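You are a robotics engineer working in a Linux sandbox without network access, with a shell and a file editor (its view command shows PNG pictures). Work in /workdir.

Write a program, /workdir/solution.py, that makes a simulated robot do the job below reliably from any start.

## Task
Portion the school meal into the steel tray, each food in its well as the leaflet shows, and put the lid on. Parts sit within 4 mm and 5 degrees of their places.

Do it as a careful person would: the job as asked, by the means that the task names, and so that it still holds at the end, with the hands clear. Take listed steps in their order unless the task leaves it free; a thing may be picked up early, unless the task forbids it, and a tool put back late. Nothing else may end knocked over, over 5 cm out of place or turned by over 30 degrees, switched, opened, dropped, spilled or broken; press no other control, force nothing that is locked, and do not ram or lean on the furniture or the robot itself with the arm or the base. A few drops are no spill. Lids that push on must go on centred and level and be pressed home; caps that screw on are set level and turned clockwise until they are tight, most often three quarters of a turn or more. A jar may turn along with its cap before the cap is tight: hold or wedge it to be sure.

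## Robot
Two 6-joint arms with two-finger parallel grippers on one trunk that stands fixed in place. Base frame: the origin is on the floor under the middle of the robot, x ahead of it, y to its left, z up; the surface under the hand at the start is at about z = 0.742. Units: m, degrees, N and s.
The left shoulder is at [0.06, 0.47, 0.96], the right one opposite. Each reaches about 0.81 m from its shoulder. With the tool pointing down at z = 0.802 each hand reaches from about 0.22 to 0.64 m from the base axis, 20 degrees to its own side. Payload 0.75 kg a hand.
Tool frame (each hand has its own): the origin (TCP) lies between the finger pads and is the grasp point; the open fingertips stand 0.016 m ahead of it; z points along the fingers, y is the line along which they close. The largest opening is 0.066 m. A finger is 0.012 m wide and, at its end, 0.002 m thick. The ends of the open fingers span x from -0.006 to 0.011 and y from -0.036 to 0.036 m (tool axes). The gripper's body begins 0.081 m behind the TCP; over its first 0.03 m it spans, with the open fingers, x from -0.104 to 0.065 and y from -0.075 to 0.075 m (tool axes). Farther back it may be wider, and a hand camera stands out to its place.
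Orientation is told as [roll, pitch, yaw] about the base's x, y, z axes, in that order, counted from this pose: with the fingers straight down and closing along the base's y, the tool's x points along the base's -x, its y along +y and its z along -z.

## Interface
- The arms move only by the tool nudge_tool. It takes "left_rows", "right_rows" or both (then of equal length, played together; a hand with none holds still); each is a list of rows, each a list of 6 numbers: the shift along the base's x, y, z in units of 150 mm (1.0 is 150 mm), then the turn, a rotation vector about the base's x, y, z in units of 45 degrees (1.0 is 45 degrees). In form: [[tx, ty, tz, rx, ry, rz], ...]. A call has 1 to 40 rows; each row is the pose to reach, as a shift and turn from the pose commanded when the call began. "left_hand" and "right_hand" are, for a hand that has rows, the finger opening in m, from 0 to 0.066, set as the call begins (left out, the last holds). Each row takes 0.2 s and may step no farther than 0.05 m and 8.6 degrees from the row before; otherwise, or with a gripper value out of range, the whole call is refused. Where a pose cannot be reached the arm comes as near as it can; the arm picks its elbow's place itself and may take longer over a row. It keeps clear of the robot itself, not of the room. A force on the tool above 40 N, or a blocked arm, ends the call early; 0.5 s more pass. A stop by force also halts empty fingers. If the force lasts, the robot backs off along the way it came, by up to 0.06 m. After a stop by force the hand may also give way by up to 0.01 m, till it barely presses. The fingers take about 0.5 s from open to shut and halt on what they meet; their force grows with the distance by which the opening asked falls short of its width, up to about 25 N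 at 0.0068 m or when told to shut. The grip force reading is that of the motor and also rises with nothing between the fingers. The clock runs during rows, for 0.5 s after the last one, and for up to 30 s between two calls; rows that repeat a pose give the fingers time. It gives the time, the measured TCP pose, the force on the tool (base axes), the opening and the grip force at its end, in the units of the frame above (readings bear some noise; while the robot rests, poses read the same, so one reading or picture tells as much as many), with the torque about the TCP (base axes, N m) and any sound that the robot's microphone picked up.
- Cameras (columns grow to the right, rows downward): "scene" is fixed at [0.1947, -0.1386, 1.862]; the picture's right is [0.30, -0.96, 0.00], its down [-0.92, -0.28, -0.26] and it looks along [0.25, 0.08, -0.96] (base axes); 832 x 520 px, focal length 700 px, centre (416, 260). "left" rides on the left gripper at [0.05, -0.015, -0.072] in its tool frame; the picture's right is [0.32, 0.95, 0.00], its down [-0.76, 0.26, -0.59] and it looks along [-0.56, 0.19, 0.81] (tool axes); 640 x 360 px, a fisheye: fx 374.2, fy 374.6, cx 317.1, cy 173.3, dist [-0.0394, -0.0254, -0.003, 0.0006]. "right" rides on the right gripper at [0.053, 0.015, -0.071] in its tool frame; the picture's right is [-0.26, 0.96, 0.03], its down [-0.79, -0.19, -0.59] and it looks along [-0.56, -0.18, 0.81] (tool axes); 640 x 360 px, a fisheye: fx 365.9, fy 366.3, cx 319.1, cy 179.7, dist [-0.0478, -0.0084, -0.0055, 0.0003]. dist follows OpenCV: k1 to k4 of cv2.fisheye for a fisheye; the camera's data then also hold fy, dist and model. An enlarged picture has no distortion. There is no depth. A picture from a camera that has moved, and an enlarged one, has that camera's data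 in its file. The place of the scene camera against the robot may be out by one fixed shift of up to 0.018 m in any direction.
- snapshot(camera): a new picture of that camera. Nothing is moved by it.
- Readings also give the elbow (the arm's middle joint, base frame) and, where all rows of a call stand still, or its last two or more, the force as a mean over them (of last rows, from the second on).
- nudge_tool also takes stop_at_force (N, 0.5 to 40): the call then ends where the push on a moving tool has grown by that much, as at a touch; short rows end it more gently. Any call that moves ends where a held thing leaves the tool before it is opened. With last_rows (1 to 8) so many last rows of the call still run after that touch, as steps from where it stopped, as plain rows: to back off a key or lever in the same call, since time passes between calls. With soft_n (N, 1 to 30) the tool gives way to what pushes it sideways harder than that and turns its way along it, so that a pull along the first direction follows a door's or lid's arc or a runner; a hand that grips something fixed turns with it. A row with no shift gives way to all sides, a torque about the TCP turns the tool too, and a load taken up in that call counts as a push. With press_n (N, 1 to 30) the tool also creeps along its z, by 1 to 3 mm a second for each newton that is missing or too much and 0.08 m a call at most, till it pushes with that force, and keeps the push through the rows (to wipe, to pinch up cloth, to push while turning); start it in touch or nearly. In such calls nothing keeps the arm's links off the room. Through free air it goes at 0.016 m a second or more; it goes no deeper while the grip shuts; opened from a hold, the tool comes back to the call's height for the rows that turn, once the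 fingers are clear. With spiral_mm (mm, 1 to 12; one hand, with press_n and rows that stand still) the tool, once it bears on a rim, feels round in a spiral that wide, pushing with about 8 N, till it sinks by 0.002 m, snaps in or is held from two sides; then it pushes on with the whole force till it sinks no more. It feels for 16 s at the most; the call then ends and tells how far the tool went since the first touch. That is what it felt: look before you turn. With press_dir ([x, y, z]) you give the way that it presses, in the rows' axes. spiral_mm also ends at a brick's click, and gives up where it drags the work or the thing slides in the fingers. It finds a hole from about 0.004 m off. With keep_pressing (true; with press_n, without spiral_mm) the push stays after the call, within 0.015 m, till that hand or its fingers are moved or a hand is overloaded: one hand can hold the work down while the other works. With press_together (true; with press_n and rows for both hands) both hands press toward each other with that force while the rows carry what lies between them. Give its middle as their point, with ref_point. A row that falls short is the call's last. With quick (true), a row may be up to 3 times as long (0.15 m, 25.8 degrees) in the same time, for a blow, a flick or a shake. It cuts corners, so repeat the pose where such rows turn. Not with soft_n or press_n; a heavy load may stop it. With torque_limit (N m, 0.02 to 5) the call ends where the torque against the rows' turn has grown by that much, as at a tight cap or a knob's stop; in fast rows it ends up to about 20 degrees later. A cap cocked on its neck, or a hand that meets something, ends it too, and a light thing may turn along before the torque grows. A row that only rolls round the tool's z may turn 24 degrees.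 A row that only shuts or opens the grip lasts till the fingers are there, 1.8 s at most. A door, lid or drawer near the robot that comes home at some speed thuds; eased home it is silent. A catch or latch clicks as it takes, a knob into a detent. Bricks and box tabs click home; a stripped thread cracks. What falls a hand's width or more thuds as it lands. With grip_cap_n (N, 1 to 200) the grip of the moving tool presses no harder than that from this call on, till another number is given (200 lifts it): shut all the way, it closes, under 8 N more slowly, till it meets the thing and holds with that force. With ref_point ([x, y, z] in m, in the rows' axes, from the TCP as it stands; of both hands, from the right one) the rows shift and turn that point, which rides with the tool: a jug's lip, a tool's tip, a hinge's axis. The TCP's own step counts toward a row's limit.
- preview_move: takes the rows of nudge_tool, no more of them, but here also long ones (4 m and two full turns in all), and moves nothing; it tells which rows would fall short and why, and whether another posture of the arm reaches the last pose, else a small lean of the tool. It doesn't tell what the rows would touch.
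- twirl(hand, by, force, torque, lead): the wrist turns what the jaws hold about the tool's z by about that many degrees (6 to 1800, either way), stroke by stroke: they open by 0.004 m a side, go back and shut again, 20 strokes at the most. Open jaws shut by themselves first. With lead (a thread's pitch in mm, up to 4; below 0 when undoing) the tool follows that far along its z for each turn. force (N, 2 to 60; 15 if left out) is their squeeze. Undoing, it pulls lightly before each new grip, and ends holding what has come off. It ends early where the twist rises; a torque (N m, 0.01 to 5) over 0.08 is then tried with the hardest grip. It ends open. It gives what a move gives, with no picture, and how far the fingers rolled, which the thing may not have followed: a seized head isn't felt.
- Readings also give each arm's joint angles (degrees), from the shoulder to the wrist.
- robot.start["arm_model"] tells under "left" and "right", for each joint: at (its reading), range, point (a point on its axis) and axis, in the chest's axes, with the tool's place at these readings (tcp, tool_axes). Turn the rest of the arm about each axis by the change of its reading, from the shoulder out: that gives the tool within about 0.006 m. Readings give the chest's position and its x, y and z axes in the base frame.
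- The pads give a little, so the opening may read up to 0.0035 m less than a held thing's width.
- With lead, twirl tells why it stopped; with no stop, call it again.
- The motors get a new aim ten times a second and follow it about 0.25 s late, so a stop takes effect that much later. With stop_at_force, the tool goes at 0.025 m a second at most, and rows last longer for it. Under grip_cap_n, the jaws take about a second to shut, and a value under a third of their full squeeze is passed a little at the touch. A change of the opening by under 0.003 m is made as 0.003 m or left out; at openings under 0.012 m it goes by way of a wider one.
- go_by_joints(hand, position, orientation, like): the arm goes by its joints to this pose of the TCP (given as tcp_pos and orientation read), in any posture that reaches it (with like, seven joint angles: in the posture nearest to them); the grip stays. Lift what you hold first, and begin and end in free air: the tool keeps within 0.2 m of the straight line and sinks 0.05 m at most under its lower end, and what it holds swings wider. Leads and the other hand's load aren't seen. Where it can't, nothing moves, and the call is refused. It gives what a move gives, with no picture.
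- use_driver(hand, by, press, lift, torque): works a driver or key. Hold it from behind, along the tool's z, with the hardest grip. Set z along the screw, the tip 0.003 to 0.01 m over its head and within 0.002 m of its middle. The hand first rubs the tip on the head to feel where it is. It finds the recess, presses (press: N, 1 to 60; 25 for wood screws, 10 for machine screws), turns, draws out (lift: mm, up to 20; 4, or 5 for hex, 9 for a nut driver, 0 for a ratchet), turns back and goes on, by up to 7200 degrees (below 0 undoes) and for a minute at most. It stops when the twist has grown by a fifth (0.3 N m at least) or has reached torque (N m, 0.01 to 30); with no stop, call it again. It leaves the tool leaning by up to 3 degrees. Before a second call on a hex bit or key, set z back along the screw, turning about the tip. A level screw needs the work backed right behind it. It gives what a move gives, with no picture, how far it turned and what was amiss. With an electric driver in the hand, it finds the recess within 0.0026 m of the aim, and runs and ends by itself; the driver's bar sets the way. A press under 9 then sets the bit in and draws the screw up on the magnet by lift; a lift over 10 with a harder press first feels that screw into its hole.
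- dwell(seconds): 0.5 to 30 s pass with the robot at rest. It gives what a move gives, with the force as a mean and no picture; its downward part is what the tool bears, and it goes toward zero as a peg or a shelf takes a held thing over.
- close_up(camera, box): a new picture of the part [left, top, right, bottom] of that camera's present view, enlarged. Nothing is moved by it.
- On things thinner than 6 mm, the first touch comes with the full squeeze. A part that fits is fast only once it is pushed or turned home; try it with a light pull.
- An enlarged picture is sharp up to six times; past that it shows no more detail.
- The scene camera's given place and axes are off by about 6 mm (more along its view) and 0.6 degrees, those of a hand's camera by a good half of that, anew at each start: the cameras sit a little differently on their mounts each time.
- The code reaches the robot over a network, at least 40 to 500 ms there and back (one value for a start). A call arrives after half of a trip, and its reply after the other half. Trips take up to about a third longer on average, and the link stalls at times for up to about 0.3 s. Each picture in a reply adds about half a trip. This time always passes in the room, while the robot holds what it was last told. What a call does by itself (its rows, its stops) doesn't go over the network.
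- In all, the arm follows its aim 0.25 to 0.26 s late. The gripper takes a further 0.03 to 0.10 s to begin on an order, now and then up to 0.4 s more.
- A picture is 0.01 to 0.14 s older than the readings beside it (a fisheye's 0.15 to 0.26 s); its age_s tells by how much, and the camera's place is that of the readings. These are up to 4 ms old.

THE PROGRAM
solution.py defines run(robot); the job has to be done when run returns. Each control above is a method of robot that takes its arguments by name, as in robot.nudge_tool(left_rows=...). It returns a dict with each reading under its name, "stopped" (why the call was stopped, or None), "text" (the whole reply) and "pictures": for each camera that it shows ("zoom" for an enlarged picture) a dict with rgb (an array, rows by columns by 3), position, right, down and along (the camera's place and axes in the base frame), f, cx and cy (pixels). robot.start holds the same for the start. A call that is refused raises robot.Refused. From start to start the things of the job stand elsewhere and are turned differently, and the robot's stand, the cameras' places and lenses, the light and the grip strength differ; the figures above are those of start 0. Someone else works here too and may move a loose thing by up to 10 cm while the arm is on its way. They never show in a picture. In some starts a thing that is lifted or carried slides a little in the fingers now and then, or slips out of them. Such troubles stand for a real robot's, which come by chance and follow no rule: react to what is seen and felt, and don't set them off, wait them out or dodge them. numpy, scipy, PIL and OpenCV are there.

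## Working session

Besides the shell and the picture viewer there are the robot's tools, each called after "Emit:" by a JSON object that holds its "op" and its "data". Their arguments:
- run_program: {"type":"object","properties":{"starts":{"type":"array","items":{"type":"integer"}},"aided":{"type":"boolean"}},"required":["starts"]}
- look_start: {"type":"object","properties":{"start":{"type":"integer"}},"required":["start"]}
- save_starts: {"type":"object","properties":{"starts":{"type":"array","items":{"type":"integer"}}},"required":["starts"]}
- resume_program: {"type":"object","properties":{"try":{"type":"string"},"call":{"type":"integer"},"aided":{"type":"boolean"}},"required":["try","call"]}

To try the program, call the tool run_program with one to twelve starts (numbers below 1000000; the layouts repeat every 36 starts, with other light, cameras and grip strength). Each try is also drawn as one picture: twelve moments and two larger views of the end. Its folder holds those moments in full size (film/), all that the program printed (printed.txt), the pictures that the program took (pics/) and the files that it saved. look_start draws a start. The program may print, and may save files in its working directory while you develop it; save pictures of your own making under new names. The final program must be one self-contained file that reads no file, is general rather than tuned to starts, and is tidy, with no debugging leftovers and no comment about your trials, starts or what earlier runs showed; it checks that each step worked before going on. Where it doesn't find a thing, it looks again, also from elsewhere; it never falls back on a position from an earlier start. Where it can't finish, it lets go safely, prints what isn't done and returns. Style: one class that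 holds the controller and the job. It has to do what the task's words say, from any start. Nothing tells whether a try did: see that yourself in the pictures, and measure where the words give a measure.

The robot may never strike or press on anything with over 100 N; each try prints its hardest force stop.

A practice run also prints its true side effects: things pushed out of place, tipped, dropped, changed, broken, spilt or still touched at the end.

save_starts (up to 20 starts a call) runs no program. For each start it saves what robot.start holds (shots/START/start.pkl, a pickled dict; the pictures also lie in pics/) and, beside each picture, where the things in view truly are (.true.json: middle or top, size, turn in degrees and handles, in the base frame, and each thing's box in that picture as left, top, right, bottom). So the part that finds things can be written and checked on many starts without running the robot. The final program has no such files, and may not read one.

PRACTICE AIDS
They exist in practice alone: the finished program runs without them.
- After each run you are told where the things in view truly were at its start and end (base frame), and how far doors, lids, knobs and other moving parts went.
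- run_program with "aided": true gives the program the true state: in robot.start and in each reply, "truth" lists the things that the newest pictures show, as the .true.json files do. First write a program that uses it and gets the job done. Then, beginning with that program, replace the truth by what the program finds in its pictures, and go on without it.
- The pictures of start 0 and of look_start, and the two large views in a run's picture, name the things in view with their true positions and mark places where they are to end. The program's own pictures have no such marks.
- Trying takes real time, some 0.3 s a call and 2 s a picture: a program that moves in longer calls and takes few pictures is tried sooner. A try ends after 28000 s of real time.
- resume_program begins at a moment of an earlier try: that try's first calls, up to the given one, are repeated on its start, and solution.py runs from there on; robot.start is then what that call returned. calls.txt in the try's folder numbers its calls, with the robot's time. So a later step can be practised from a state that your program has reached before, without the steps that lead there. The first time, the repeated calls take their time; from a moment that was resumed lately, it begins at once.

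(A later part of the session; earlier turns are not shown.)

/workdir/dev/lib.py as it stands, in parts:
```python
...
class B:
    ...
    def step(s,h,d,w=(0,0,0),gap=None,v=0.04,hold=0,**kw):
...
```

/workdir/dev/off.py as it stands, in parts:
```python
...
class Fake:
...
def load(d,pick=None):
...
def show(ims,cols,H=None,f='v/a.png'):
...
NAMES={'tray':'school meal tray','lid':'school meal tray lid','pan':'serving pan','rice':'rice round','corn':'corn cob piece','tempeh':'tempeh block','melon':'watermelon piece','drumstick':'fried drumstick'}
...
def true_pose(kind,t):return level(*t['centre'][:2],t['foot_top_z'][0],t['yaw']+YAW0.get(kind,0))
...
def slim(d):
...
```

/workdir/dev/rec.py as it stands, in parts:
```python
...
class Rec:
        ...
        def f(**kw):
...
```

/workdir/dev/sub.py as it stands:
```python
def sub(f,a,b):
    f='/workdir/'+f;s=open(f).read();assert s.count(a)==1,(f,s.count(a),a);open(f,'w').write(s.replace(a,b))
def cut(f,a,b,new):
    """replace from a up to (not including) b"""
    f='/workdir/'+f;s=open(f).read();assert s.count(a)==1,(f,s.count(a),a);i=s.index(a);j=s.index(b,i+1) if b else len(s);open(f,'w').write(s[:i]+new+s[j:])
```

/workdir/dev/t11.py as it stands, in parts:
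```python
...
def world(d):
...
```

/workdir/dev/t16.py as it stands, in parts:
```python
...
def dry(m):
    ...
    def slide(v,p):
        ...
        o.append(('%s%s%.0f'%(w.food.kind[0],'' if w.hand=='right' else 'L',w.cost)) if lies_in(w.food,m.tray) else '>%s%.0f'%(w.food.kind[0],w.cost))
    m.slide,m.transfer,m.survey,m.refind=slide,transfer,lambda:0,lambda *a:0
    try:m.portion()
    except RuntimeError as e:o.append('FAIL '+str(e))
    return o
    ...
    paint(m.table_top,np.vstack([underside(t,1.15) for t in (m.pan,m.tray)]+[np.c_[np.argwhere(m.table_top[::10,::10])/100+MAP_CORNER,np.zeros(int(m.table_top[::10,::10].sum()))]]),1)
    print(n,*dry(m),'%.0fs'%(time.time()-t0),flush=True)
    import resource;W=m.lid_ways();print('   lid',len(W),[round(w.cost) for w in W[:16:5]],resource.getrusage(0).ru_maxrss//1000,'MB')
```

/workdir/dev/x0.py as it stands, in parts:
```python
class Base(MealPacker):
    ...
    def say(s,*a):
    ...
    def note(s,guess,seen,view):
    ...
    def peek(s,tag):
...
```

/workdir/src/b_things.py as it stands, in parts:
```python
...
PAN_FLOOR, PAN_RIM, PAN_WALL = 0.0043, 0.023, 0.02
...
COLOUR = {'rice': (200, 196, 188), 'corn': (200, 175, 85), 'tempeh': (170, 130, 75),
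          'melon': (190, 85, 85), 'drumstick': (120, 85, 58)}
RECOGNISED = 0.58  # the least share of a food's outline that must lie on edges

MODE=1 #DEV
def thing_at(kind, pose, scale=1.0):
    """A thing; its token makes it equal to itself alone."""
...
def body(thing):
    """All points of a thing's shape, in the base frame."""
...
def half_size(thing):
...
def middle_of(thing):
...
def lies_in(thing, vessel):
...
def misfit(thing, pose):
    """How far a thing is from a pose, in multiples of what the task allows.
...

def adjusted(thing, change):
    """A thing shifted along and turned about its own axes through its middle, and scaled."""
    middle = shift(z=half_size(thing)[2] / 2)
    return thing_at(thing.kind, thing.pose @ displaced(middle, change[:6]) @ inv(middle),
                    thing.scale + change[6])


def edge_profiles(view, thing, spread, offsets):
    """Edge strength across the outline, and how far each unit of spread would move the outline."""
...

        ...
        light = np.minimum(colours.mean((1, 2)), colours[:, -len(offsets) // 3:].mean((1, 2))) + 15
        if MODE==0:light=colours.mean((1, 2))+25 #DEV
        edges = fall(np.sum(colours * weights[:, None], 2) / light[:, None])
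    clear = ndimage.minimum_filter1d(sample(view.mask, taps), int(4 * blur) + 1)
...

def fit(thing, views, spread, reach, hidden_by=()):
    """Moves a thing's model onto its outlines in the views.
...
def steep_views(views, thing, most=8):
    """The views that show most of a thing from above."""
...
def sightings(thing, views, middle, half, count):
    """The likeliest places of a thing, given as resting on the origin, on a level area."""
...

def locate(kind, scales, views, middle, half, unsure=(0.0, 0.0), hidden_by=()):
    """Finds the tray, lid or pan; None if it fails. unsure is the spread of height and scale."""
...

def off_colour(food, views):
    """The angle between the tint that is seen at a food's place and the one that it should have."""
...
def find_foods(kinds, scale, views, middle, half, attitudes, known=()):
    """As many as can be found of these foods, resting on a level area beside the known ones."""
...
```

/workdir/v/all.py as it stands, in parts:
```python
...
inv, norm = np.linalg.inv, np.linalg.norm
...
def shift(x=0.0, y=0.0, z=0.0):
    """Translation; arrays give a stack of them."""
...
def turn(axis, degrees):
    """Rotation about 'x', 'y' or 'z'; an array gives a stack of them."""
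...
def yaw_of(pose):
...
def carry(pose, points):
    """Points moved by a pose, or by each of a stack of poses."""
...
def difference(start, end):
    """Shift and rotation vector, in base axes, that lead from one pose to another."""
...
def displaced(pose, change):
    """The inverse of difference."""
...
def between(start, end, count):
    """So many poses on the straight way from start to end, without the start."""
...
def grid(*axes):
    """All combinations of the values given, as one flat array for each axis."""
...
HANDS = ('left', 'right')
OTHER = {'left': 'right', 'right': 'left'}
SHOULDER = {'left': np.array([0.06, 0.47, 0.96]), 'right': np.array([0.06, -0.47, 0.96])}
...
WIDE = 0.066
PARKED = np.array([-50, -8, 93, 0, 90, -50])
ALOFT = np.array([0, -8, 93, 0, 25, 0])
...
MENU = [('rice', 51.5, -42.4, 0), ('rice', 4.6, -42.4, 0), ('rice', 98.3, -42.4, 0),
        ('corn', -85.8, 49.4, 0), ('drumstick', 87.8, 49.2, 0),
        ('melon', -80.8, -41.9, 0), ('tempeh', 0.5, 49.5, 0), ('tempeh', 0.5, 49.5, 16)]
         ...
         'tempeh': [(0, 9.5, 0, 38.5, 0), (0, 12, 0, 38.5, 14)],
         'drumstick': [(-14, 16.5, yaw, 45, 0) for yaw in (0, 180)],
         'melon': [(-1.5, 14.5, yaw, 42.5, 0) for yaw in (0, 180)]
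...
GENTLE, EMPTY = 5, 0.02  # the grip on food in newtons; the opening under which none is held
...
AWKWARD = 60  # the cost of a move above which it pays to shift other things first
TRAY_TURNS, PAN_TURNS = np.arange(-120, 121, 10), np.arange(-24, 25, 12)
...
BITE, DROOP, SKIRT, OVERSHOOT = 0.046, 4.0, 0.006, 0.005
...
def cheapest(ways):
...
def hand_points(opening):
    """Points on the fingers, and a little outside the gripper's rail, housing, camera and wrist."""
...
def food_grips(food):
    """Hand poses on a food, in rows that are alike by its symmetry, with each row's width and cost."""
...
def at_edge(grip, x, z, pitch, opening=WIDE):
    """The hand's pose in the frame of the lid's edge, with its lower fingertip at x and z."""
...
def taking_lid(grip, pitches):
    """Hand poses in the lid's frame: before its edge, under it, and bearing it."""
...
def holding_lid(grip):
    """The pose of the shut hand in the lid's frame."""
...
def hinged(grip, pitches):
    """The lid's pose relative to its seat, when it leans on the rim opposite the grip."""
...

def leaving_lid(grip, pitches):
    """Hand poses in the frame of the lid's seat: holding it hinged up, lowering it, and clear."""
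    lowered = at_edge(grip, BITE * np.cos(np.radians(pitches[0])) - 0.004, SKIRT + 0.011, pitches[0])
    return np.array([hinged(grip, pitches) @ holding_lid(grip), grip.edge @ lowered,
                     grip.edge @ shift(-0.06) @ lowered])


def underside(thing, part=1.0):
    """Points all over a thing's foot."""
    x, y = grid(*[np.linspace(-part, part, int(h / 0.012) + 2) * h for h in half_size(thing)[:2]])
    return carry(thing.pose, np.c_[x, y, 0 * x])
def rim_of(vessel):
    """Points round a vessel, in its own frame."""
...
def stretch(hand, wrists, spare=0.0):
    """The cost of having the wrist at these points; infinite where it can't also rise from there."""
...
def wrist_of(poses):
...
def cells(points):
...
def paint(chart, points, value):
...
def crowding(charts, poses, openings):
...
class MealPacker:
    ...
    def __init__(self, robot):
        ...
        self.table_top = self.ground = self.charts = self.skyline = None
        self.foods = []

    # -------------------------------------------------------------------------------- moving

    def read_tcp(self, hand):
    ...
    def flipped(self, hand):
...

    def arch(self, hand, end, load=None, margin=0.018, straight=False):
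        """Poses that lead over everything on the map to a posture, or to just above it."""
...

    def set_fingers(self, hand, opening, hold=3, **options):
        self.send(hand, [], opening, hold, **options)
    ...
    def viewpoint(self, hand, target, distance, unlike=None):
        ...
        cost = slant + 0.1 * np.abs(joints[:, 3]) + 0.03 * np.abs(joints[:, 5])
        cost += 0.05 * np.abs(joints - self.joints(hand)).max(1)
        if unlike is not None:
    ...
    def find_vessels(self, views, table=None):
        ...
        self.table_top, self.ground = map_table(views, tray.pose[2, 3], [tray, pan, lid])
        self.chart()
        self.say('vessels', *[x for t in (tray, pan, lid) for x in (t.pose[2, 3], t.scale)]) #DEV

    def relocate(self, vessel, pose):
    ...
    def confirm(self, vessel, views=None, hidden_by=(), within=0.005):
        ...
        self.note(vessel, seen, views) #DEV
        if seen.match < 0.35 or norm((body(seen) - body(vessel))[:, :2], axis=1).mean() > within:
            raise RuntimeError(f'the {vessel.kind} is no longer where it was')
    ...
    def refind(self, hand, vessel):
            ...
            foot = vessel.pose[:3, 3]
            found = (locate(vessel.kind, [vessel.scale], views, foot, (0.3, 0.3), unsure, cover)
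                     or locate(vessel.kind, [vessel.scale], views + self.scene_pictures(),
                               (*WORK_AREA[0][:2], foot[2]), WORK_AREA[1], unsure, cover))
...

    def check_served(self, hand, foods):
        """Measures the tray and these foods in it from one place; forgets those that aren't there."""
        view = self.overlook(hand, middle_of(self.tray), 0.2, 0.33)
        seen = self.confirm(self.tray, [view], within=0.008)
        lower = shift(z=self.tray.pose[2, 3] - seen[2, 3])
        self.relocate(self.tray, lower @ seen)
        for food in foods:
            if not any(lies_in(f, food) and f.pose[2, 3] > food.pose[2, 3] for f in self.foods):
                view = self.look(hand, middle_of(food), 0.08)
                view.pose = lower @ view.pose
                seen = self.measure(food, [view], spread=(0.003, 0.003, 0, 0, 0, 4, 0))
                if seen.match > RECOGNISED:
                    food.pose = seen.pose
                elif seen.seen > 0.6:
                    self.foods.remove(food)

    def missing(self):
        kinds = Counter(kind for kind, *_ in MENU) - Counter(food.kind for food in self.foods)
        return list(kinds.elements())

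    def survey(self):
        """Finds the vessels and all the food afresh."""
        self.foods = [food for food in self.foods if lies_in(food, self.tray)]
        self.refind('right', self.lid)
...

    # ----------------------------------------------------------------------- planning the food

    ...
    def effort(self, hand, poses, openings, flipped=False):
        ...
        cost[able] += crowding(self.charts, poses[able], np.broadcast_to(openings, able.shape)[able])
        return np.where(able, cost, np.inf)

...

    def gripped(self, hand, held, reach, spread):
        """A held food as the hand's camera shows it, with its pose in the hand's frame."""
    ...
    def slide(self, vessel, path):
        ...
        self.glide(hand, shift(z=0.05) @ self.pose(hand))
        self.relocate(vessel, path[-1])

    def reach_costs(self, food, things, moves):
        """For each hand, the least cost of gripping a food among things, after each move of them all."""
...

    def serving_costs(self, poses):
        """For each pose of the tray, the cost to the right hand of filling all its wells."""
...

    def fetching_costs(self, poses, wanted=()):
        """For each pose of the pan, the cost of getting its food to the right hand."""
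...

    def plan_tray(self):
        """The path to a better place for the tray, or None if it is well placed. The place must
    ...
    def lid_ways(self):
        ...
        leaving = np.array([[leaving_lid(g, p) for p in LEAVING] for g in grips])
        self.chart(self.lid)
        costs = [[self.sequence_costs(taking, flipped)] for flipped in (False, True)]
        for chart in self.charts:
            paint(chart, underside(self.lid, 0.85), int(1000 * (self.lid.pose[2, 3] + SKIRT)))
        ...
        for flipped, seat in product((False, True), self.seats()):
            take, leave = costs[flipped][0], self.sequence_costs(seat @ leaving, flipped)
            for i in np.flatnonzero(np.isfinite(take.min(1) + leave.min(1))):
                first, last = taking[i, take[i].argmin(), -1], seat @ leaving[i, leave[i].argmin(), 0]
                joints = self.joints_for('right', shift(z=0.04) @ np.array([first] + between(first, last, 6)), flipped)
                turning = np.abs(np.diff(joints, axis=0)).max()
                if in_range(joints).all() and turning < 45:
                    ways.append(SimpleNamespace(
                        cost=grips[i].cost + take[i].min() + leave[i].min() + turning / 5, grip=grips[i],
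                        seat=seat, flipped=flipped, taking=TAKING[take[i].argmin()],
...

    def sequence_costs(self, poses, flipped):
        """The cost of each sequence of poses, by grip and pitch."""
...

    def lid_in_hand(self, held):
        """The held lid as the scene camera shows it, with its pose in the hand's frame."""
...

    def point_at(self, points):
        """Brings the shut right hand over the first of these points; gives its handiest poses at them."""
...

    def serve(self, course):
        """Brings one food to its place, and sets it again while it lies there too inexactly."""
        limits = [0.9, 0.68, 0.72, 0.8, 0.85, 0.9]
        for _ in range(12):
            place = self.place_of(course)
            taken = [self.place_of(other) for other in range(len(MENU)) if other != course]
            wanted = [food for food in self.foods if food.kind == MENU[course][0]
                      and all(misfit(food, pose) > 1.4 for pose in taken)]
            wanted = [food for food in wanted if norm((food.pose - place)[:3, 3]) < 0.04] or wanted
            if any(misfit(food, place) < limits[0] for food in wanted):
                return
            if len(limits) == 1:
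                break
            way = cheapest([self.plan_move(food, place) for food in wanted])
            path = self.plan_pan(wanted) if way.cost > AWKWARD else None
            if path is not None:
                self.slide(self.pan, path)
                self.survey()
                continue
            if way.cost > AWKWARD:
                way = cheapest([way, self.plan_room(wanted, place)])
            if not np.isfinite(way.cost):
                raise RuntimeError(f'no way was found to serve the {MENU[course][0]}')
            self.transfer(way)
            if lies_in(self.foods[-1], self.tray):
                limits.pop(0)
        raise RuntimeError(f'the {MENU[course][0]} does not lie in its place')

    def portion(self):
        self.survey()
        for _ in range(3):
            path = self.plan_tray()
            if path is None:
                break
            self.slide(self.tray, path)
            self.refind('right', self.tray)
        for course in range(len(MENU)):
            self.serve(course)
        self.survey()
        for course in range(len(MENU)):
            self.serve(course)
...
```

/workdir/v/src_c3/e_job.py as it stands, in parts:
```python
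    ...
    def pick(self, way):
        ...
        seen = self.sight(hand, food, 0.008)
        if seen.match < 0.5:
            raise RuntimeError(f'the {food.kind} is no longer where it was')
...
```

```bash
cd /workdir/dev; cat >> w.py <<'E'
def run_world(d,call):
    """world of a run, with things at their true places at that call"""
    D=slim(d);L=D['log'];f=Fake();f.start=L[0][2];m=MealPacker(f);vars(m).update(pickle.load(open(d+'/world.pkl','rb')));m.say=m.note=lambda *a:None
    T={};K={v:k for k,v in NAMES.items()};first=None
    for n,kw,r in L[:call+1]:
        if isinstance(r,str):continue
        if 'left_tcp_pos' in r:m.reading=r
        for k in K:
            c=[x for x in r.get('truth',[]) if x['name']==k]
            if len(c)>=len(T.get(k,[0])):T[k]=c
        first=first or T.get(NAMES['tray'])
    G=shift(*(m.tray.pose-true_pose('tray',first[0]))[:3,3]);m.foods=[]
    for name,c in T.items():
        for t in c:
            k=K[name];p=G@true_pose(k,t)
            if k in COLOUR:m.foods.append(thing_at(k,p,m.tray.scale))
            else:v=getattr(m,k);v.pose=p@turn('z',180*(k!='tray' and abs(yaw_of(inv(v.pose)@p))>90))
    m.chart();return m
E
cat > t63.py <<'E'
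from w import *
m=run_world('runs/027_start108',440);d=[f for f in m.foods if f.kind=='drumstick'][0];place=m.place_of(4)
print(m.plan_move(d,place).cost)
m.chart(d);g,w,c=food_grips(d)
for h in HANDS:
    for nm,p in(('take',d.pose),('put',place)):
        e=c[:,None]+m.effort(h,p@g,w+.005);cr=crowding(m.charts,(p@g).reshape(-1,4,4),(w+.005).ravel());print(h,nm,e.min(),(c+cr).min(),norm((p[:3,3]-SHOULDER[h])[:2]))
hold, lean, cant = grid(range(2), np.arange(-48, 49, 6), (-6, 0, 6))
print(cr.reshape(2,17,3).min(2));print(stretch('right',wrist_of(place@g)).reshape(2,17,3).min(2));print(m.joints_for('right',place@g).reshape(2,17,3,6)[:,::4,1]);print(stretch('left',wrist_of(place@g)).reshape(2,17,3).min(2))
print(m.plan_tray() is None,m.plan_log)
E
python t63.py
```

```text
inf
left take 0.003055419458057451 0.0 0.5293035981334384
left put inf 15.0 0.6659296730227219
right take inf 0.0 0.8464855414953986
right put 47.09116710165415 15.0 0.6156816155693695
[[inf inf inf inf inf inf 45. 25. 15. 15. 15. 45. 45. inf inf inf inf]
 [inf inf 45. 45. 25. 45. 15. 15. 15. 45. 45. inf inf inf inf inf inf]]
[[0.   0.   0.   0.   0.   0.   0.   0.   4.2   inf  inf  inf  inf  inf  inf  inf  inf]
 [ inf  inf  inf  inf  inf  inf  inf  inf 1.68 0.   0.   0.   0.   0.   0.   0.   0.  ]]
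[[[  60.98   57.42   67.18  -64.02   52.23  105.55]
  [  54.24   58.42   54.25  -28.89   58.02   73.09]
  [  47.19   72.62   22.3    -4.26   85.45   54.79]
  [  41.24   74.39   22.3    13.61   99.74   49.54]
  [  37.07   78.55   22.3    30.09  113.81   49.28]]

 [[  37.33   78.16   22.3    30.34  113.99 -130.24]
  [  41.66   74.15   22.3    13.74   99.85 -129.99]
  [  47.72   72.61   22.3    -4.25   85.46 -124.67]
  [  54.81   57.94   55.81  -29.25   57.26 -105.81]
  [  61.44   57.75   67.66  -64.44   52.16  -73.32]]]
[[0.   0.   0.   0.   0.   6.17  inf  inf  inf  inf  inf  inf  inf  inf  inf  inf  inf]
 [ inf  inf  inf  inf  inf  inf  inf  inf  inf  inf  inf 3.32 0.   0.   0.   0.   0.  ]]
True [31, 39, 0, 31, 141]
```

```bash
cd /workdir/dev; cat > t64.py <<'E'
from w import *
m=run_world('runs/027_start107',590);W=m.lid_ways();print(len(W),[round(w.cost) for w in W[:20]])
w=[w for w in W if w.flipped and w.grip.heading==-15 and w.grip.roll==180 and abs(abs(w.grip.edge[1,3])-.02)<1e-3][0];print(w.cost)
m.reading=run_world('runs/027_start107',601).reading;m.chart()
held=thing_at('lid',inv(holding_lid(w.grip)),m.lid.scale);goal=w.seat@hinged(w.grip,w.leaving)@inv(held.pose)
P=m.arch('right',m.joints_for('right',goal,True),held,straight=True)
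print(np.c_[m.joints_for('right',P,True),P[:,:3,3]*1e3][::4].round());first=m.lid.pose@taking_lid(w.grip,w.taking)[-1]
P=shift(z=0.04)@np.array([first]+between(first,goal,6));print(np.c_[m.joints_for('right',P,True),P[:,:3,3]*1e3].round())
E
python t64.py
```

```text
48 [15, 17, 18, 23, 23, 23, 26, 26, 26, 26, 26, 26, 27, 27, 27, 27, 30, 30, 30, 31]
15.290388508498554
[[  29.   28.  134.  105.  -85. -103.  370. -534.  879.]
 [  33.   26.  141.   94.  -82.  -99.  380. -513.  879.]
 [  35.   22.  148.   82.  -80.  -98.  389. -492.  891.]
 [  34.   20.  154.   66.  -79.  -93.  398. -471.  891.]
 [  28.   19.  159.   45.  -79.  -91.  408. -451.  892.]
 [  17.   18.  162.   19.  -79.  -90.  417. -430.  892.]
 [   4.  -36.  141.  -61.  -10.  -30.  427. -409. 1121.]
 [  -6.  -30.  137.  -84.  -32.  -14.  436. -388. 1124.]
 [ -10.   21.  146.  -55.  -70.  -80.  445. -367.  881.]
 [ -11.   24.  135.  -73.  -70.  -70.  455. -346.  881.]]
[[  29.   32.  133.  105.  -85. -100.  370. -533.  862.]
 [  35.   29.  144.   86.  -81.  -94.  386. -500.  867.]
 [  33.   26.  155.   60.  -82.  -87.  401. -466.  872.]
 [  19.   24.  161.   22.  -85.  -88.  416. -432.  876.]
 [  -1.   20.  157.  -21.  -77.  -89.  431. -398.  881.]
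 [ -11.   20.  145.  -58.  -69.  -77.  447. -364.  886.]
 [ -10.   26.  126.  -85.  -72.  -61.  462. -331.  891.]]
```

```bash
cd /workdir/dev; cat >> t64.py <<'E'
P=m.arch('right',m.joints_for('right',goal,True),held,straight=True);a=pic(m,hands=P[[0,25,-1]]);b=cv2.cvtColor(cv2.imread(sorted(glob.glob('runs/027_start107/pics/*scene*png'))[0]),cv2.COLOR_BGR2RGB);c=cv2.cvtColor(cv2.imread(sorted(glob.glob('runs/027_start107/film/*'))[-3]),cv2.COLOR_BGR2RGB)
show([a,b,c],2,400)
E
python t64.py >/dev/null; ls ../runs/027_start107/film
```

```text
00_0s.png
01_41s.png
02_106s.png
03_206s.png
04_354s.png
05_497s.png
06_769s.png
07_1064s.png
08_1322s.png
09_1543s.png
10_1909s.png
11_2139s.png
```

View /workdir/v/a.png

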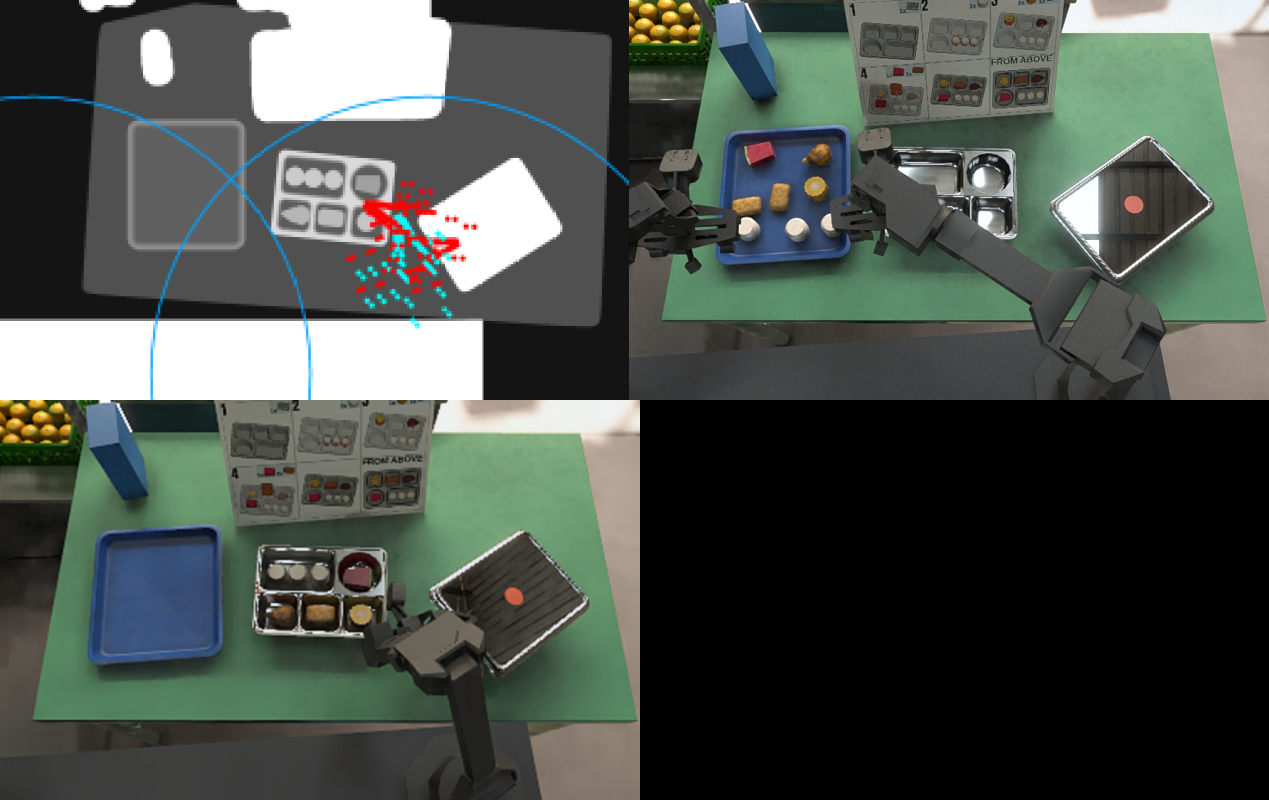

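```bash
cd /workdir; cp -r src v/src_c6
cd dev; cat > e_.py <<'E'
from sub import *
B,C,D,E,F,G,H=['src/'+f+'.py' for f in 'b_things c_plan d_class e_job f_slide g_lid h_run'.split()]
sub(B,"        if MODE==0:light=colours.mean((1, 2))+25 #DEV\n","")
sub(B,"MODE=1 #DEV\n","")
cut(B,"def adjusted(","def edge_profiles",'''def adjusted(thing, change):
    """A thing shifted, turned about its middle, and scaled."""
    middle = shift(z=half_size(thing)[2] / 2)
    return thing_at(thing.kind, displaced(thing.pose @ middle, change[:6]) @ inv(middle),
                    thing.scale + change[6])


''')
cut(B,"def locate(","def off_colour",'''def locate(kind, scales, views, middle, half, unsure=(0.0, 0.0), hidden_by=(), enough=0.52):
    """Finds the tray, lid or pan; None if it fails. unsure is the spread of height and scale."""
    found = []
    for scale in scales:
        for thing in sightings(thing_at(kind, np.eye(4), scale), views, middle, half, 2):
            chosen = steep_views(views, thing)
            for reach in (0.022, 0.008):
                thing = fit(thing, chosen, (0.01, 0.01, unsure[0], 0, 0, 3, unsure[1]), reach,
                            hidden_by)
            found.append((thing.match * min(thing.seen / 1.2, 1), thing))
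    worth, best = max(found, key=lambda option: option[0])
    return best if worth > enough else None


''')
sub(C,"""[(-14, 16.5, yaw, 45, 0) for yaw in (0, 180)],""","""[(x, z, yaw, 45, cost) for x, z, cost in ((-14, 16.5, 0), (-9, 18, 14))
                       for yaw in (0, 180)],""")
cut(C,"def leaving_lid","def underside",'''def leaving_lid(grip, pitches):
    """Hand poses in the frame of the lid's seat: holding it hinged up, lowered, at its edge, and clear.

    The hand pitches down only at the end, since the lid would slide inward on a steep finger."""
    finger = at_edge(grip, BITE - 0.012, SKIRT + 0.011, pitches[[1, 1, 0]] + [0, 4, 0])
    return np.array([hinged(grip, pitches) @ holding_lid(grip),
                     *grip.edge @ shift(np.array([0, -0.036, -0.07])) @ finger])


''')
cut(D,"    def arch(","    def set_fingers",'''    def raised(self, poses, load=None, margin=0.018):
        """A row of hand poses, lifted into an arch that clears everything on the map."""
        points = carry(poses, np.vstack([hand_points(WIDE)] + ([underside(load)] if load else [])))
        below = self.skyline[cells(points)] / 1000
        heights = poses[:, 2, 3] + np.maximum(below + margin - points[..., 2], 0).max(1)
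        heights = np.minimum(np.maximum.accumulate(heights), np.maximum.accumulate(heights[::-1])[::-1])
        return shift(z=heights - poses[:, 2, 3]) @ poses

    def arch(self, hand, end, margin=0.018):
        """Poses that lead over everything on the map to a posture, or to just above it."""
        start = self.joints(hand)
        count = int(np.abs(end - start) @ [0.3, 0.2, 0.2, 0.1, 0.1, 0.13]) + 2
        return self.raised(self.pose(hand, np.linspace(start, end, count)), self.held[hand], margin)

    def travel(self, hand, goal, margin=0.018, flipped=False, **options):
        """Goes over everything on the map to a pose, or to the lowest clear place above it.

        Where the wrist can't turn on the way, it is turned high above the table."""
        end = self.joints_for(hand, goal, flipped)
        self.errand = hand, end
        poses = self.arch(hand, end, margin)
        if flipped != self.flipped(hand) or self.track(hand, poses, 0.035) is None:
            self.glide(hand, *self.arch(hand, np.r_[ALOFT[:3], self.joints(hand)[3:]]), step=0.035)
            if flipped != self.flipped(hand):
                side = np.array([1, 1, 1, 1, -1, 1])
                self.swing(hand, ALOFT if flipped else ALOFT * side)
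                self.jump(hand, ALOFT * side if flipped else ALOFT)
            self.swing(hand, np.r_[ALOFT[:3], end[3:]], hold=1)
            poses = self.arch(hand, end, margin)
        self.glide(hand, *poses, step=0.035, hold=2, **options)

    def wariness(self, hand, joints):
        """A cost for postures like those that have led to trouble."""
        return sum(12 * (np.abs(joints - posture).max(-1) < 15)
                   for which, posture in self.mishaps if which == hand)

''')
sub(D,"""        self.foods = []
""","""        self.foods = []
        self.held = dict.fromkeys(HANDS)  # the thing in each hand, with its pose in the hand's frame
        self.errand, self.mishaps = (None, None), []  # hand and posture: last aimed at, and troubled
""")
sub(D,"cost += 0.05 * np.abs(joints - self.joints(hand)).max(1)","cost += 0.05 * np.abs(joints - self.joints(hand)).max(1) + self.wariness(hand, joints)")
sub(E,"        return np.where(able, cost, np.inf)","        return np.where(able, cost + self.wariness(hand, joints), np.inf)")
sub(E,"seen.match < 0.35","seen.match < 0.5")
sub(E,"""            found = (locate(vessel.kind, [vessel.scale], views, foot, (0.3, 0.3), unsure, cover)
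""","""            enough = 0.33 if vessel is self.lid and lies_in(vessel, self.tray) else 0.52
            found = (locate(vessel.kind, [vessel.scale], views, foot, (0.3, 0.3), unsure, cover, enough)
""")
cut(E,"    def check_served","    def missing",'''    def check_served(self, hand, foods):
        """Measures the tray and these foods in it from one place; forgets those that aren't there."""
        unseen, posture = [food for food in foods if not self.covered(food)], None
        for _ in range(2):
            view = self.overlook(hand, middle_of(self.tray), 0.2, 0.33, posture)
            posture, tray = view.joints, self.confirm(self.tray, [view], within=0.008)
            lower = shift(z=self.tray.pose[2, 3] - tray[2, 3])
            self.relocate(self.tray, lower @ tray)
            for food in list(unseen):
                view = self.look(hand, middle_of(food), 0.08)
                view.pose = lower @ view.pose
                seen = self.measure(food, [view], spread=(0.003, 0.003, 0, 0, 0, 4, 0))
                if seen.match > RECOGNISED and seen.seen > 0.5:
                    food.pose = seen.pose
                    unseen.remove(food)
            if not unseen:
                break
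        self.foods = [food for food in self.foods if food not in unseen]

    def covered(self, food):
        return any(lies_in(other, food) and middle_of(other)[2] > middle_of(food)[2] for other in self.foods)

''')
cut(E,"    def gripped","",'''    def gripped(self, hand, reach, spread):
        """Sees how the held food lies in the hand; tells whether it is there."""
        held = self.held[hand]
        view = self.look(hand, carry(self.pose(hand), middle_of(held))[0], 0.07)
        seen = self.measure(thing_at(held.kind, view.hand_pose @ held.pose, held.scale), [view], reach,
                            spread)
        if seen.match > RECOGNISED:
            held.pose = inv(view.hand_pose) @ seen.pose
        return seen.match > RECOGNISED

    def pick(self, way):
        hand, food = way.hand, way.food
        self.chart()
        self.park(OTHER[hand])
        self.travel(hand, food.pose @ way.grip, opening=WIDE)
        self.foods.remove(food)
        seen = self.measure(food, [self.look(hand, middle_of(food), 0.07)], 0.008)
        if seen.match < RECOGNISED:
            raise RuntimeError(f'the {food.kind} is no longer where it was')
        food.pose = seen.pose
        self.chart()
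        grip = food.pose @ way.grip
        openings = np.minimum(way.width + np.array([0.014, 0.011, 0.008, 0.005]), WIDE)
        costs = np.minimum(crowding(self.charts, np.array([grip] * 4), openings), [400, 300, 200, 100])
        self.settle(hand, shift(z=self.pose(hand)[2, 3] - grip[2, 3] - 0.012) @ grip, 0.0015,
                    opening=openings[np.argmin(costs + [0, 3, 9, 25])])
        self.settle(hand, grip)
        self.set_fingers(hand, 0, hold=7, grip_cap_n=GENTLE)
        self.say('shut', way.width, self.gap(hand), self.reading[hand + '_grip_force'], difference(grip, self.pose(hand))) #DEV
        if abs(self.gap(hand) - way.width) > 0.01:
            raise RuntimeError(f'the {food.kind} is not between the fingers')
        held = self.held[hand] = thing_at(food.kind, inv(self.pose(hand)) @ food.pose, food.scale)
        held.pose = shift(y=-middle_of(held)[1]) @ held.pose
        self.gripped(hand, 0.004, (0.001, 0.001, 0.0003, 0, 0, 2, 0))

    def carry_over(self, hand, goal):
        """Brings the held food over its goal, and makes sure of the vessel and of the hold."""
        held = self.held[hand]
        self.travel(hand, goal @ inv(held.pose))
        vessel = self.tray if lies_in(thing_at(held.kind, goal), self.tray) else self.pan
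        self.confirm(vessel, [self.look('scene', middle_of(vessel), 0.21), self.picture(hand)],
                     [thing_at(held.kind, self.pose(hand) @ held.pose, held.scale)])
        spread = np.array([1, 1, 1, 700, 700, 1200, 0]) / 3
        if self.gap(hand) < EMPTY or not any(self.gripped(hand, r, r * spread) for r in (0.006, 0.02)):
            raise RuntimeError(f'the {held.kind} has slipped')

    def set_down(self, hand, goal):
        """Lowers the held food onto its goal and leaves it there."""
        held = self.held[hand]
        pose = shift(z=0.001) @ goal @ inv(held.pose)
        self.settle(hand, shift(z=self.pose(hand)[2, 3] - pose[2, 3] - 0.012) @ pose, 0.0015)
        self.settle(hand, shift(z=0.01) @ pose, 0.0012)
        self.settle(hand, pose, 0.0008)
        self.say('down', difference(pose, self.pose(hand))) #DEV
        self.held[hand] = None
        for wider in (0.0032, 0.0038):
            self.set_fingers(hand, self.gap(hand) + wider, hold=2)
        self.foods.append(thing_at(held.kind, goal, held.scale))
        self.chart()
        self.glide(hand, shift(z=0.055) @ pose)
        self.set_fingers(hand, WIDE)

    def transfer(self, way):
        """Moves a food as planned and sees how it lies; if that fails, it goes back where it was."""
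        self.say('==', way.food.kind, way.hand, way.cost, 'lean %.0f' % np.degrees(np.arccos(-way.grip[2, 2]))) #DEV
        hand = way.hand
        self.pick(way)
        try:
            self.carry_over(hand, way.goal)
            self.set_down(hand, way.goal)
        except RuntimeError:
            if self.held[hand] and self.gap(hand) > EMPTY:
                self.travel(hand, way.food.pose @ inv(self.held[hand].pose))
                self.set_down(hand, way.food.pose)
            raise
        food = self.foods[-1]
        if lies_in(food, self.tray):
            self.check_served(hand, [f for f in self.foods if norm(middle_of(f) - middle_of(food)) < 0.06])
        else:
            seen = self.measure(food, [self.look(hand, middle_of(food), 0.08)])
            food.pose = seen.pose if seen.match > RECOGNISED else food.pose
        if self.missing():
            raise RuntimeError(f'the {self.missing()[0]} does not lie as it was put')
''')
sub(F,"""        self.chart()
        self.park(OTHER[hand])
        self.travel(hand, vessel.pose @ grip, opening=0.035)""","""        if not np.isfinite(cost):
            raise RuntimeError(f'no hold was found on the {vessel.kind}')
        self.chart()
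        self.park(OTHER[hand])
        self.travel(hand, vessel.pose @ grip, opening=0.035)""")
sub(F,"""        self.relocate(vessel, path[-1])
""","""        self.relocate(vessel, path[-1])
        self.refind('left' if vessel is self.pan else 'right', vessel)
""")
cut(F,"    def serving_costs","    def fetching_costs",'''    def serving_costs(self, poses, courses):
        """For each pose of the tray, the cost to the right hand of putting these courses in."""
        meal = [thing_at(kind, self.place_of(i), self.tray.scale) for i, (kind, *_) in enumerate(MENU)]
        return sum(self.reach_costs(meal[i], [self.tray] + meal[:i], poses @ inv(self.tray.pose))[1]
                   for i in courses)

''')
cut(F,"    def plan_tray","",'''    def improve(self, vessel, paths, costs, further_cost, count=30):
        """Slides a vessel along the best of these paths, unless that is to stay; tells whether it did.

        further_cost rates things as they stand, and is asked for the most promising places."""
        home, ways = vessel.pose, []
        costs = costs + self.slide_costs(vessel, paths) + 15 * (np.arange(len(paths)) > 0)
        while len(ways) < count and costs.min() < cheapest(ways).cost - 10:
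            i = costs.argmin() if ways else 0
            cost = costs[i] + (0.5 * self.slide_grip(vessel, paths[i])[0] if i else 0)
            if cost < cheapest(ways).cost:
                self.relocate(vessel, paths[i, -1])
                cost += min(further_cost(), 500)
                self.relocate(vessel, home)
            ways.append(SimpleNamespace(cost=cost, path=paths[i]))
            change = inv(paths[i, -1]) @ paths[:, -1]
            alike = (norm(change[:, :3, 3], axis=1) < 0.025) & (np.abs(yaw_of(change)) < 11)
            costs[alike if i else 0] = np.inf
        self.say('improve', vessel.kind, len(paths), len(ways), ways[0].cost, cheapest(ways).cost) #DEV
        if cheapest(ways) is not ways[0]:
            self.slide(vessel, cheapest(ways).path)
        return cheapest(ways) is not ways[0]

    def place_tray(self):
        """Moves the tray if it is ill placed for filling, for the pan to come within reach, or for
        the lid; tells whether it did."""
        tray = self.tray
        pans = self.slide_paths(self.pan, PAN_TURNS, tray)
        fetching = self.fetching_costs(pans[:, -1]) + self.slide_costs(self.pan, pans)
        rims = carry(pans[:, -1], rim_of(self.pan))

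        def further_cost():
            apart = np.any(np.abs(carry(inv(tray.pose), rims)[..., :2]) > half_size(tray)[:2] + 0.016, 2)
            return np.min(fetching[apart.all(1)], initial=fetching[0]) - fetching.min() + self.lid_cost()
        paths = self.slide_paths(tray, TRAY_TURNS)
        served = sum(lies_in(food, tray) for food in self.foods)
        costs = self.serving_costs(paths[:, -1], range(served, len(MENU))) + np.zeros(len(paths))
        has_room = np.any(np.abs(paths[1:, -1] - tray.pose).max((1, 2)) < 1e-6)
        costs[0] += -10 if has_room or served else 75
        return self.improve(tray, paths, costs, further_cost, 40)
''')
sub(G,"""        self.chart(self.lid)
        costs = [[self.sequence_costs(taking, flipped)] for flipped in (False, True)]""","""        self.chart(self.lid)
        paint(self.skyline, underside(self.lid, 1.12), int(1000 * body(self.lid)[:, 2].max()))
        costs = [self.sequence_costs(taking, flipped) for flipped in (False, True)]""")
sub(G,"costs[flipped][0]","costs[flipped]")
sub(G,"""                joints = self.joints_for('right', shift(z=0.04) @ np.array([first] + between(first, last, 6)), flipped)
""","""                held = thing_at('lid', inv(holding_lid(grips[i])), 1.06 * self.lid.scale)
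                first = shift(z=0.04) @ first
                joints = self.joints_for('right', self.raised(np.array([first] + between(first, last, 8)), held), flipped)
""")
sub(G,"turning < 45","turning < 36")
sub(G,"turning / 5","turning / 4")
sub(G,"""    def sequence_costs(""","""    def lid_cost(self):
        \"\"\"How hard it is to put the lid on, given that its stand may bar some of the ways.\"\"\"
        return np.mean(([way.cost for way in self.lid_ways()] + [200] * 8)[:8])

    def sequence_costs(""")
cut(G,"    def lid_in_hand","    def point_at",'''    def see_held_lid(self):
        """Sees by the scene camera how the lid lies in the hand."""
        held = self.held['right']
        lid = thing_at('lid', self.pose('right') @ held.pose, held.scale)
        view = self.look('scene', middle_of(lid), 0.21)
        for reach in (0.015, 0.04):
            seen = fit(lid, [view], np.array([0.3, 0.3, 0.1, 60, 60, 140, 0]) * reach, reach)
            self.note(lid, seen, view) #DEV
            if seen.match > 0.52 and self.gap('right') > 0.002:
                held.pose = inv(self.pose('right')) @ seen.pose
                return
        raise RuntimeError('the lid has slipped')

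    def carry_lid(self, goal):
        """Moves the hand that holds the lid straight on, till it is above a pose."""
        poses = np.array([self.pose('right')] + between(self.pose('right'), goal, 24))
        self.glide('right', *self.raised(poses, self.held['right']), step=0.02, hold=3)

    def fetch_lid(self, way):
        """Takes the lid and leans it on the tray's far rim; if that fails, it goes back on its stand."""
        before, under, bearing = self.lid.pose @ taking_lid(way.grip, way.taking)
        self.confirm(self.lid)
        self.glide('right', under, step=0.008)
        self.glide('right', bearing, step=0.005)
        self.set_fingers('right', 0, hold=7, grip_cap_n=7)
        self.set_fingers('right', 0, grip_cap_n=200)
        self.say('shut', self.gap('right'), self.reading['right_grip_force'], difference(bearing, self.pose('right'))) #DEV
        held = self.held['right'] = thing_at('lid', inv(holding_lid(way.grip)), self.lid.scale)
        goal = shift(*OVERSHOOT * (way.seat @ way.grip.edge)[:3, 0]) @ way.seat @ hinged(way.grip, way.leaving)
        try:
            self.glide('right', shift(z=0.04) @ bearing, step=0.006, hold=2)
            self.see_held_lid()
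            self.confirm(self.tray)
            self.carry_lid(goal @ inv(held.pose))
            for _ in range(2):
                self.see_held_lid()
                self.settle('right', shift(z=0.024) @ goal @ inv(held.pose), 0.0015, 3)
            self.glide('right', goal @ inv(held.pose), step=0.004)
        except RuntimeError:
            if self.gap('right') > 0.002:
                self.carry_lid(shift(z=0.04) @ bearing)
                self.glide('right', bearing, step=0.006)
                self.held['right'] = None
                self.set_fingers('right', WIDE)
                self.glide('right', under, before, step=0.006)
            raise

    def lower_lid(self, way):
        """Draws the lid back till its skirt hooks on the far rim, and lets it down off the finger."""
        _, lowered, at_rim, clear = way.seat @ leaving_lid(way.grip, way.leaving)
        outward = -(way.seat @ way.grip.edge)[:3, 0]
        paint(self.ground, underside(self.lid, 0.9), int(1000 * (self.lid.pose[2, 3] + SKIRT)))
        self.lid.pose, self.held['right'] = way.seat, None
        self.chart()
        self.peek('down') #DEV
        self.glide('right', shift(*(OVERSHOOT + 0.011) * outward) @ self.pose('right'), step=0.003)
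        self.peek('hooked') #DEV
        self.set_fingers('right', 0.02)
        self.set_fingers('right', WIDE)
        self.settle('right', lowered, 0.002, 2, step=0.004)
        self.peek('low') #DEV
        self.glide('right', at_rim, step=0.004)
        self.peek('rim') #DEV
        for further in (0, 0.025, 0.05):
            self.glide('right', shift(*further * outward) @ clear, step=0.004, hold=2)
            seen = fit(self.lid, [self.look('scene', middle_of(self.lid), 0.23)],
                       (0.02, 0.02, 0.002, 0, 0, 3, 0), 0.05)
            self.note(self.lid, seen, None) #DEV
            self.lid.pose = seen.pose
            if (seen.pose - way.seat)[:3, 3] @ outward < further + 0.022:
                break
        self.peek('out') #DEV
        self.chart()

''')
cut(H,"    def serve","",'''    def serve(self, course):
        """Brings one food to its place, and sets it again while it lies there too inexactly."""
        kind, limits = MENU[course][0], [0.9, 0.68, 0.72, 0.8, 0.85, 0.9]
        for _ in range(14):
            place = self.place_of(course)
            taken = [self.place_of(other) for other in range(len(MENU)) if other != course]
            wanted = [food for food in self.foods if food.kind == kind
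                      and all(misfit(food, pose) > 1.4 for pose in taken)]
            wanted = [food for food in wanted if norm((food.pose - place)[:3, 3]) < 0.04] or wanted
            if any(misfit(food, place) < limits[0] for food in wanted):
                return
            if len(limits) == 1:
                break
            way = self.find_way(wanted, course)
            if way:
                self.transfer(way)
                if lies_in(self.foods[-1], self.tray):
                    limits.pop(0)
        raise RuntimeError(f'the {kind} does not lie in its place')

    def find_way(self, wanted, course):
        """The next transfer toward serving one of these foods; None if a vessel was moved instead."""
        def best_move():
            return cheapest([self.plan_move(food, self.place_of(course)) for food in wanted])
        way = best_move()
        if way.cost > AWKWARD:
            paths = self.slide_paths(self.pan, PAN_TURNS)
            if self.improve(self.pan, paths, self.fetching_costs(paths[:, -1], wanted),
                            lambda: best_move().cost, 12):
                return self.find_in_pan()
            way = cheapest([way, self.plan_room(wanted, self.place_of(course))])
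        if way.cost > 2 * AWKWARD:
            paths = self.slide_paths(self.tray, TRAY_TURNS)
            if self.improve(self.tray, paths, self.serving_costs(paths[:, -1], [course]),
                            lambda: best_move().cost):
                return None
        if not np.isfinite(way.cost):
            raise RuntimeError(f'no way was found to serve the {MENU[course][0]}')
        return way

    def portion(self):
        self.survey()
        for _ in range(3):
            if not self.place_tray():
                break
        for course in range(len(MENU)):
            self.serve(course)
        self.survey()
        for course in range(len(MENU)):
            self.serve(course)

    def return_pan(self):
        for _ in range(3):
            if misfit(self.pan, self.pan_home) < 5 and abs(yaw_of(inv(self.pan.pose) @ self.pan_home)) < 18:
                return
            self.refind('left', self.pan)
            self.slide(self.pan, np.array(between(self.pan.pose, self.pan_home, 8)))
        raise RuntimeError('the pan is not back in its place')

    def cover(self):
        views = self.refind('right', self.lid)
        if not lies_in(self.lid, self.tray):
            self.refind('right', self.tray)
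            if self.lid_cost() > 2 * AWKWARD:
                self.improve(self.tray, self.slide_paths(self.tray, TRAY_TURNS), 0, self.lid_cost)
            way = self.way_under_lid(views)
            self.fetch_lid(way)
            self.lower_lid(way)
        self.press_lid()

    def withdraw(self):
        """Sets down what is still held, lets go, and takes both hands away from the work."""
        for hand in HANDS:
            held, self.held[hand] = self.held[hand], None
            if held and self.gap(hand) > 0.002:
                points = carry(self.pose(hand), np.r_[body(held), hand_points(self.gap(hand))])
                room = np.min(points[:, 2] - self.charts[1][cells(points)] / 1000)
                self.glide(hand, shift(z=-max(room, 0)) @ self.pose(hand))
            if self.skyline is not None and np.abs(self.joints(hand) - PARKED).max() > 5:
                self.set_fingers(hand, max(self.gap(hand) + 0.008, 0.035))
                self.park(hand)
                self.jump(hand, PARKED)

    def persist(self, step, tries):
        """Does a step, beginning it anew after any trouble; tells whether it got done."""
        for _ in range(tries):
            try:
                self.withdraw()
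                step()
                return True
            except (RuntimeError, ValueError, self.robot.Refused) as trouble:
                print(f'Trouble: {trouble}')
                self.mishaps.append(self.errand)
        return False

    def run(self):
        ready = self.persist(self.set_up, 3)
        portioned = ready and self.persist(self.portion, 12)
        tidy = not ready or self.persist(self.return_pan, 3)
        covered = portioned and self.persist(self.cover, 6)
        clear = self.persist(self.withdraw, 3)
        steps = {'portioning the food': portioned, 'putting the pan back': tidy,
                 'putting the lid on': covered, 'clearing the hands': clear}
        undone = [name for name, done in steps.items() if not done]
        print('Not done: ' + ', '.join(undone) if undone else 'The meal is packed.')
''')
cut(E,"    def survey","    # ----------------------------------------------------------------------- planning",'''    def find_in_pan(self):
        """Finds the pan and its food afresh. If someone has moved the pan, its home moves along."""
        self.foods = [food for food in self.foods if not lies_in(food, self.pan)]
        home = inv(self.pan.pose) @ self.pan_home
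        views = self.refind('left', self.pan)
        self.pan_home = self.pan.pose @ home
        self.foods += find_foods(self.missing(), self.tray.scale, views,
                                 self.pan.pose[:3, 3] + [0, 0, PAN_FLOOR], (0.19, 0.19), [np.eye(4)])
        self.chart()
        if self.missing():
            raise RuntimeError(f'not found: {", ".join(self.missing())}')

    def survey(self):
        """Finds the vessels and all the food afresh."""
        self.foods = [food for food in self.foods if lies_in(food, self.tray)]
        self.refind('right', self.lid)
        self.refind('right', self.tray)
        if self.foods:
            self.check_served('right', self.foods)
        self.find_in_pan()

''')
sub('dev/t16.py',"m.slide,m.transfer,m.survey,m.refind=slide,transfer,lambda:0,lambda *a:0\n    try:m.portion()","m.slide,m.transfer,m.survey,m.refind,m.find_in_pan=slide,transfer,lambda:0,lambda *a:0,lambda:None\n    try:\n        m.portion();m.return_pan()\n        if m.lid_cost()>120:m.improve(m.tray,m.slide_paths(m.tray,TRAY_TURNS),0,m.lid_cost)")
sub('dev/t16.py',"flush=True)\n","end=' ')\n")
sub('dev/t16.py',"print('   lid',len(W),[round(w.cost) for w in W[:16:5]],resource.getrusage(0).ru_maxrss//1000,'MB')","print('lid',len(W),*[round(w.cost) for w in W[:8:7]],flush=True)")
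E
python e_.py; (python t16.py $(seq 0 17) > /tmp/d1 2>&1) & (python t16.py $(seq 18 35) >/tmp/d2 2>&1); wait; cat /tmp/d1 /tmp/d2 | sed -E 's/ >?[a-z]L?([0-9]|[12][0-9]|3[0-5])\b//g' | cut -c1-170
```

```text
Still running in the background as job /tmp/bash_jobs.1000/1d99905720b0 (pid 7944).
```

```bash
cat /tmp/bash_jobs.1000/1d99905720b0/std*
```

```text
0 TRAY(-45,0,-0) PAN(-75,-30,12 l50) >d38 PAN(75,30,-12 l39) 48s lid 0
1 17s lid 16 36 43
2 TRAY(-90,-45,90) >d41 17s lid 67 5 7
3 TRAY(-30,-15,-0) 29s lid 56 8 14
4 TRAY(-30,0,-20) 26s lid 66 8 9
5 TRAY(30,45,50) TRAY(30,15,-10) PAN(-15,30,-12) >d42 PAN(15,-30,12) 45s lid 7 13
6 TRAY(-30,-45,30) >d40 20s lid 33 6 9
7 TRAY(-90,75,-40) PAN(-30,-45,-0) PAN(30,45,-0) 35s lid 24 16 29
8 >d42 13s lid 17 32 39
9 TRAY(-90,-45,40) PAN(-45,-60,0) PAN(45,60,0) 47s lid 38 5 7
10 37s lid 12 35 42
11 PAN(-30,-60,0) PAN(30,60,0) 18s lid 12 9 20
12 11s lid 32 23 28
13 TRAY(-15,15,60) PAN(-30,-45,0) PAN(30,45,0) 40s lid 30 6 9
14 TRAY(-135,-15,60 r52) >d55 d43 19s lid 57 4 15
15 TRAY(-105,15,30) TRAY(15,-15,-50) PAN(-45,-90,-12) PAN(45,90,12) 46s lid 32 6 12
16 TRAY(-75,45,0) >d59 d43 18s lid 17 10 30
17 TRAY(0,60,-80) PAN(-120,-15,12 l48) >d55 d43 PAN(120,15,-12 l46) 73s lid 46 16 19
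18 TRAY(-45,0,20) >d38 21s lid 64 3 7
19 >d48 d36 17s lid 52 16 19
20 12s lid 8 33 39
21 42s lid 0
22 TRAY(-75,75,-20) 24s lid 23 10 20
23 TRAY(60,0,10) 44s lid 9 10 39
24 21s lid 36 20 27
25 >d50 12s lid 0
26 TRAY(-30,15,20) >c57 c45 PAN(-60,-75,0) PAN(60,75,-0) 52s lid 15 24 42
27 TRAY(-45,60,40) >d46 31s lid 68 6 12
28 TRAY(-120,-30,-40) >d59 d47 >t41 52s lid 25 8 12
29 TRAY(-120,60,10) PAN(-75,-45,-0) PAN(75,45,-0) TRAY(90,60,10 r36) 68s lid 6 22
30 TRAY(75,30,-70) >d46 50s lid 38 17 21
31 >d46 >t41 24s lid 12 24 81
32 TRAY(-30,105,-40) TRAY(0,0,20) >d56 d43 42s lid 24 26 32
33 TRAY(-45,45,-80) PAN(0,-75,0 l37) PAN(-0,75,0) 38s lid 30 6 7
34 TRAY(-120,-15,-0) >d39 36s lid 37 13 17
35 TRAY(0,0,40) >d46 28s lid 56 8 13
```

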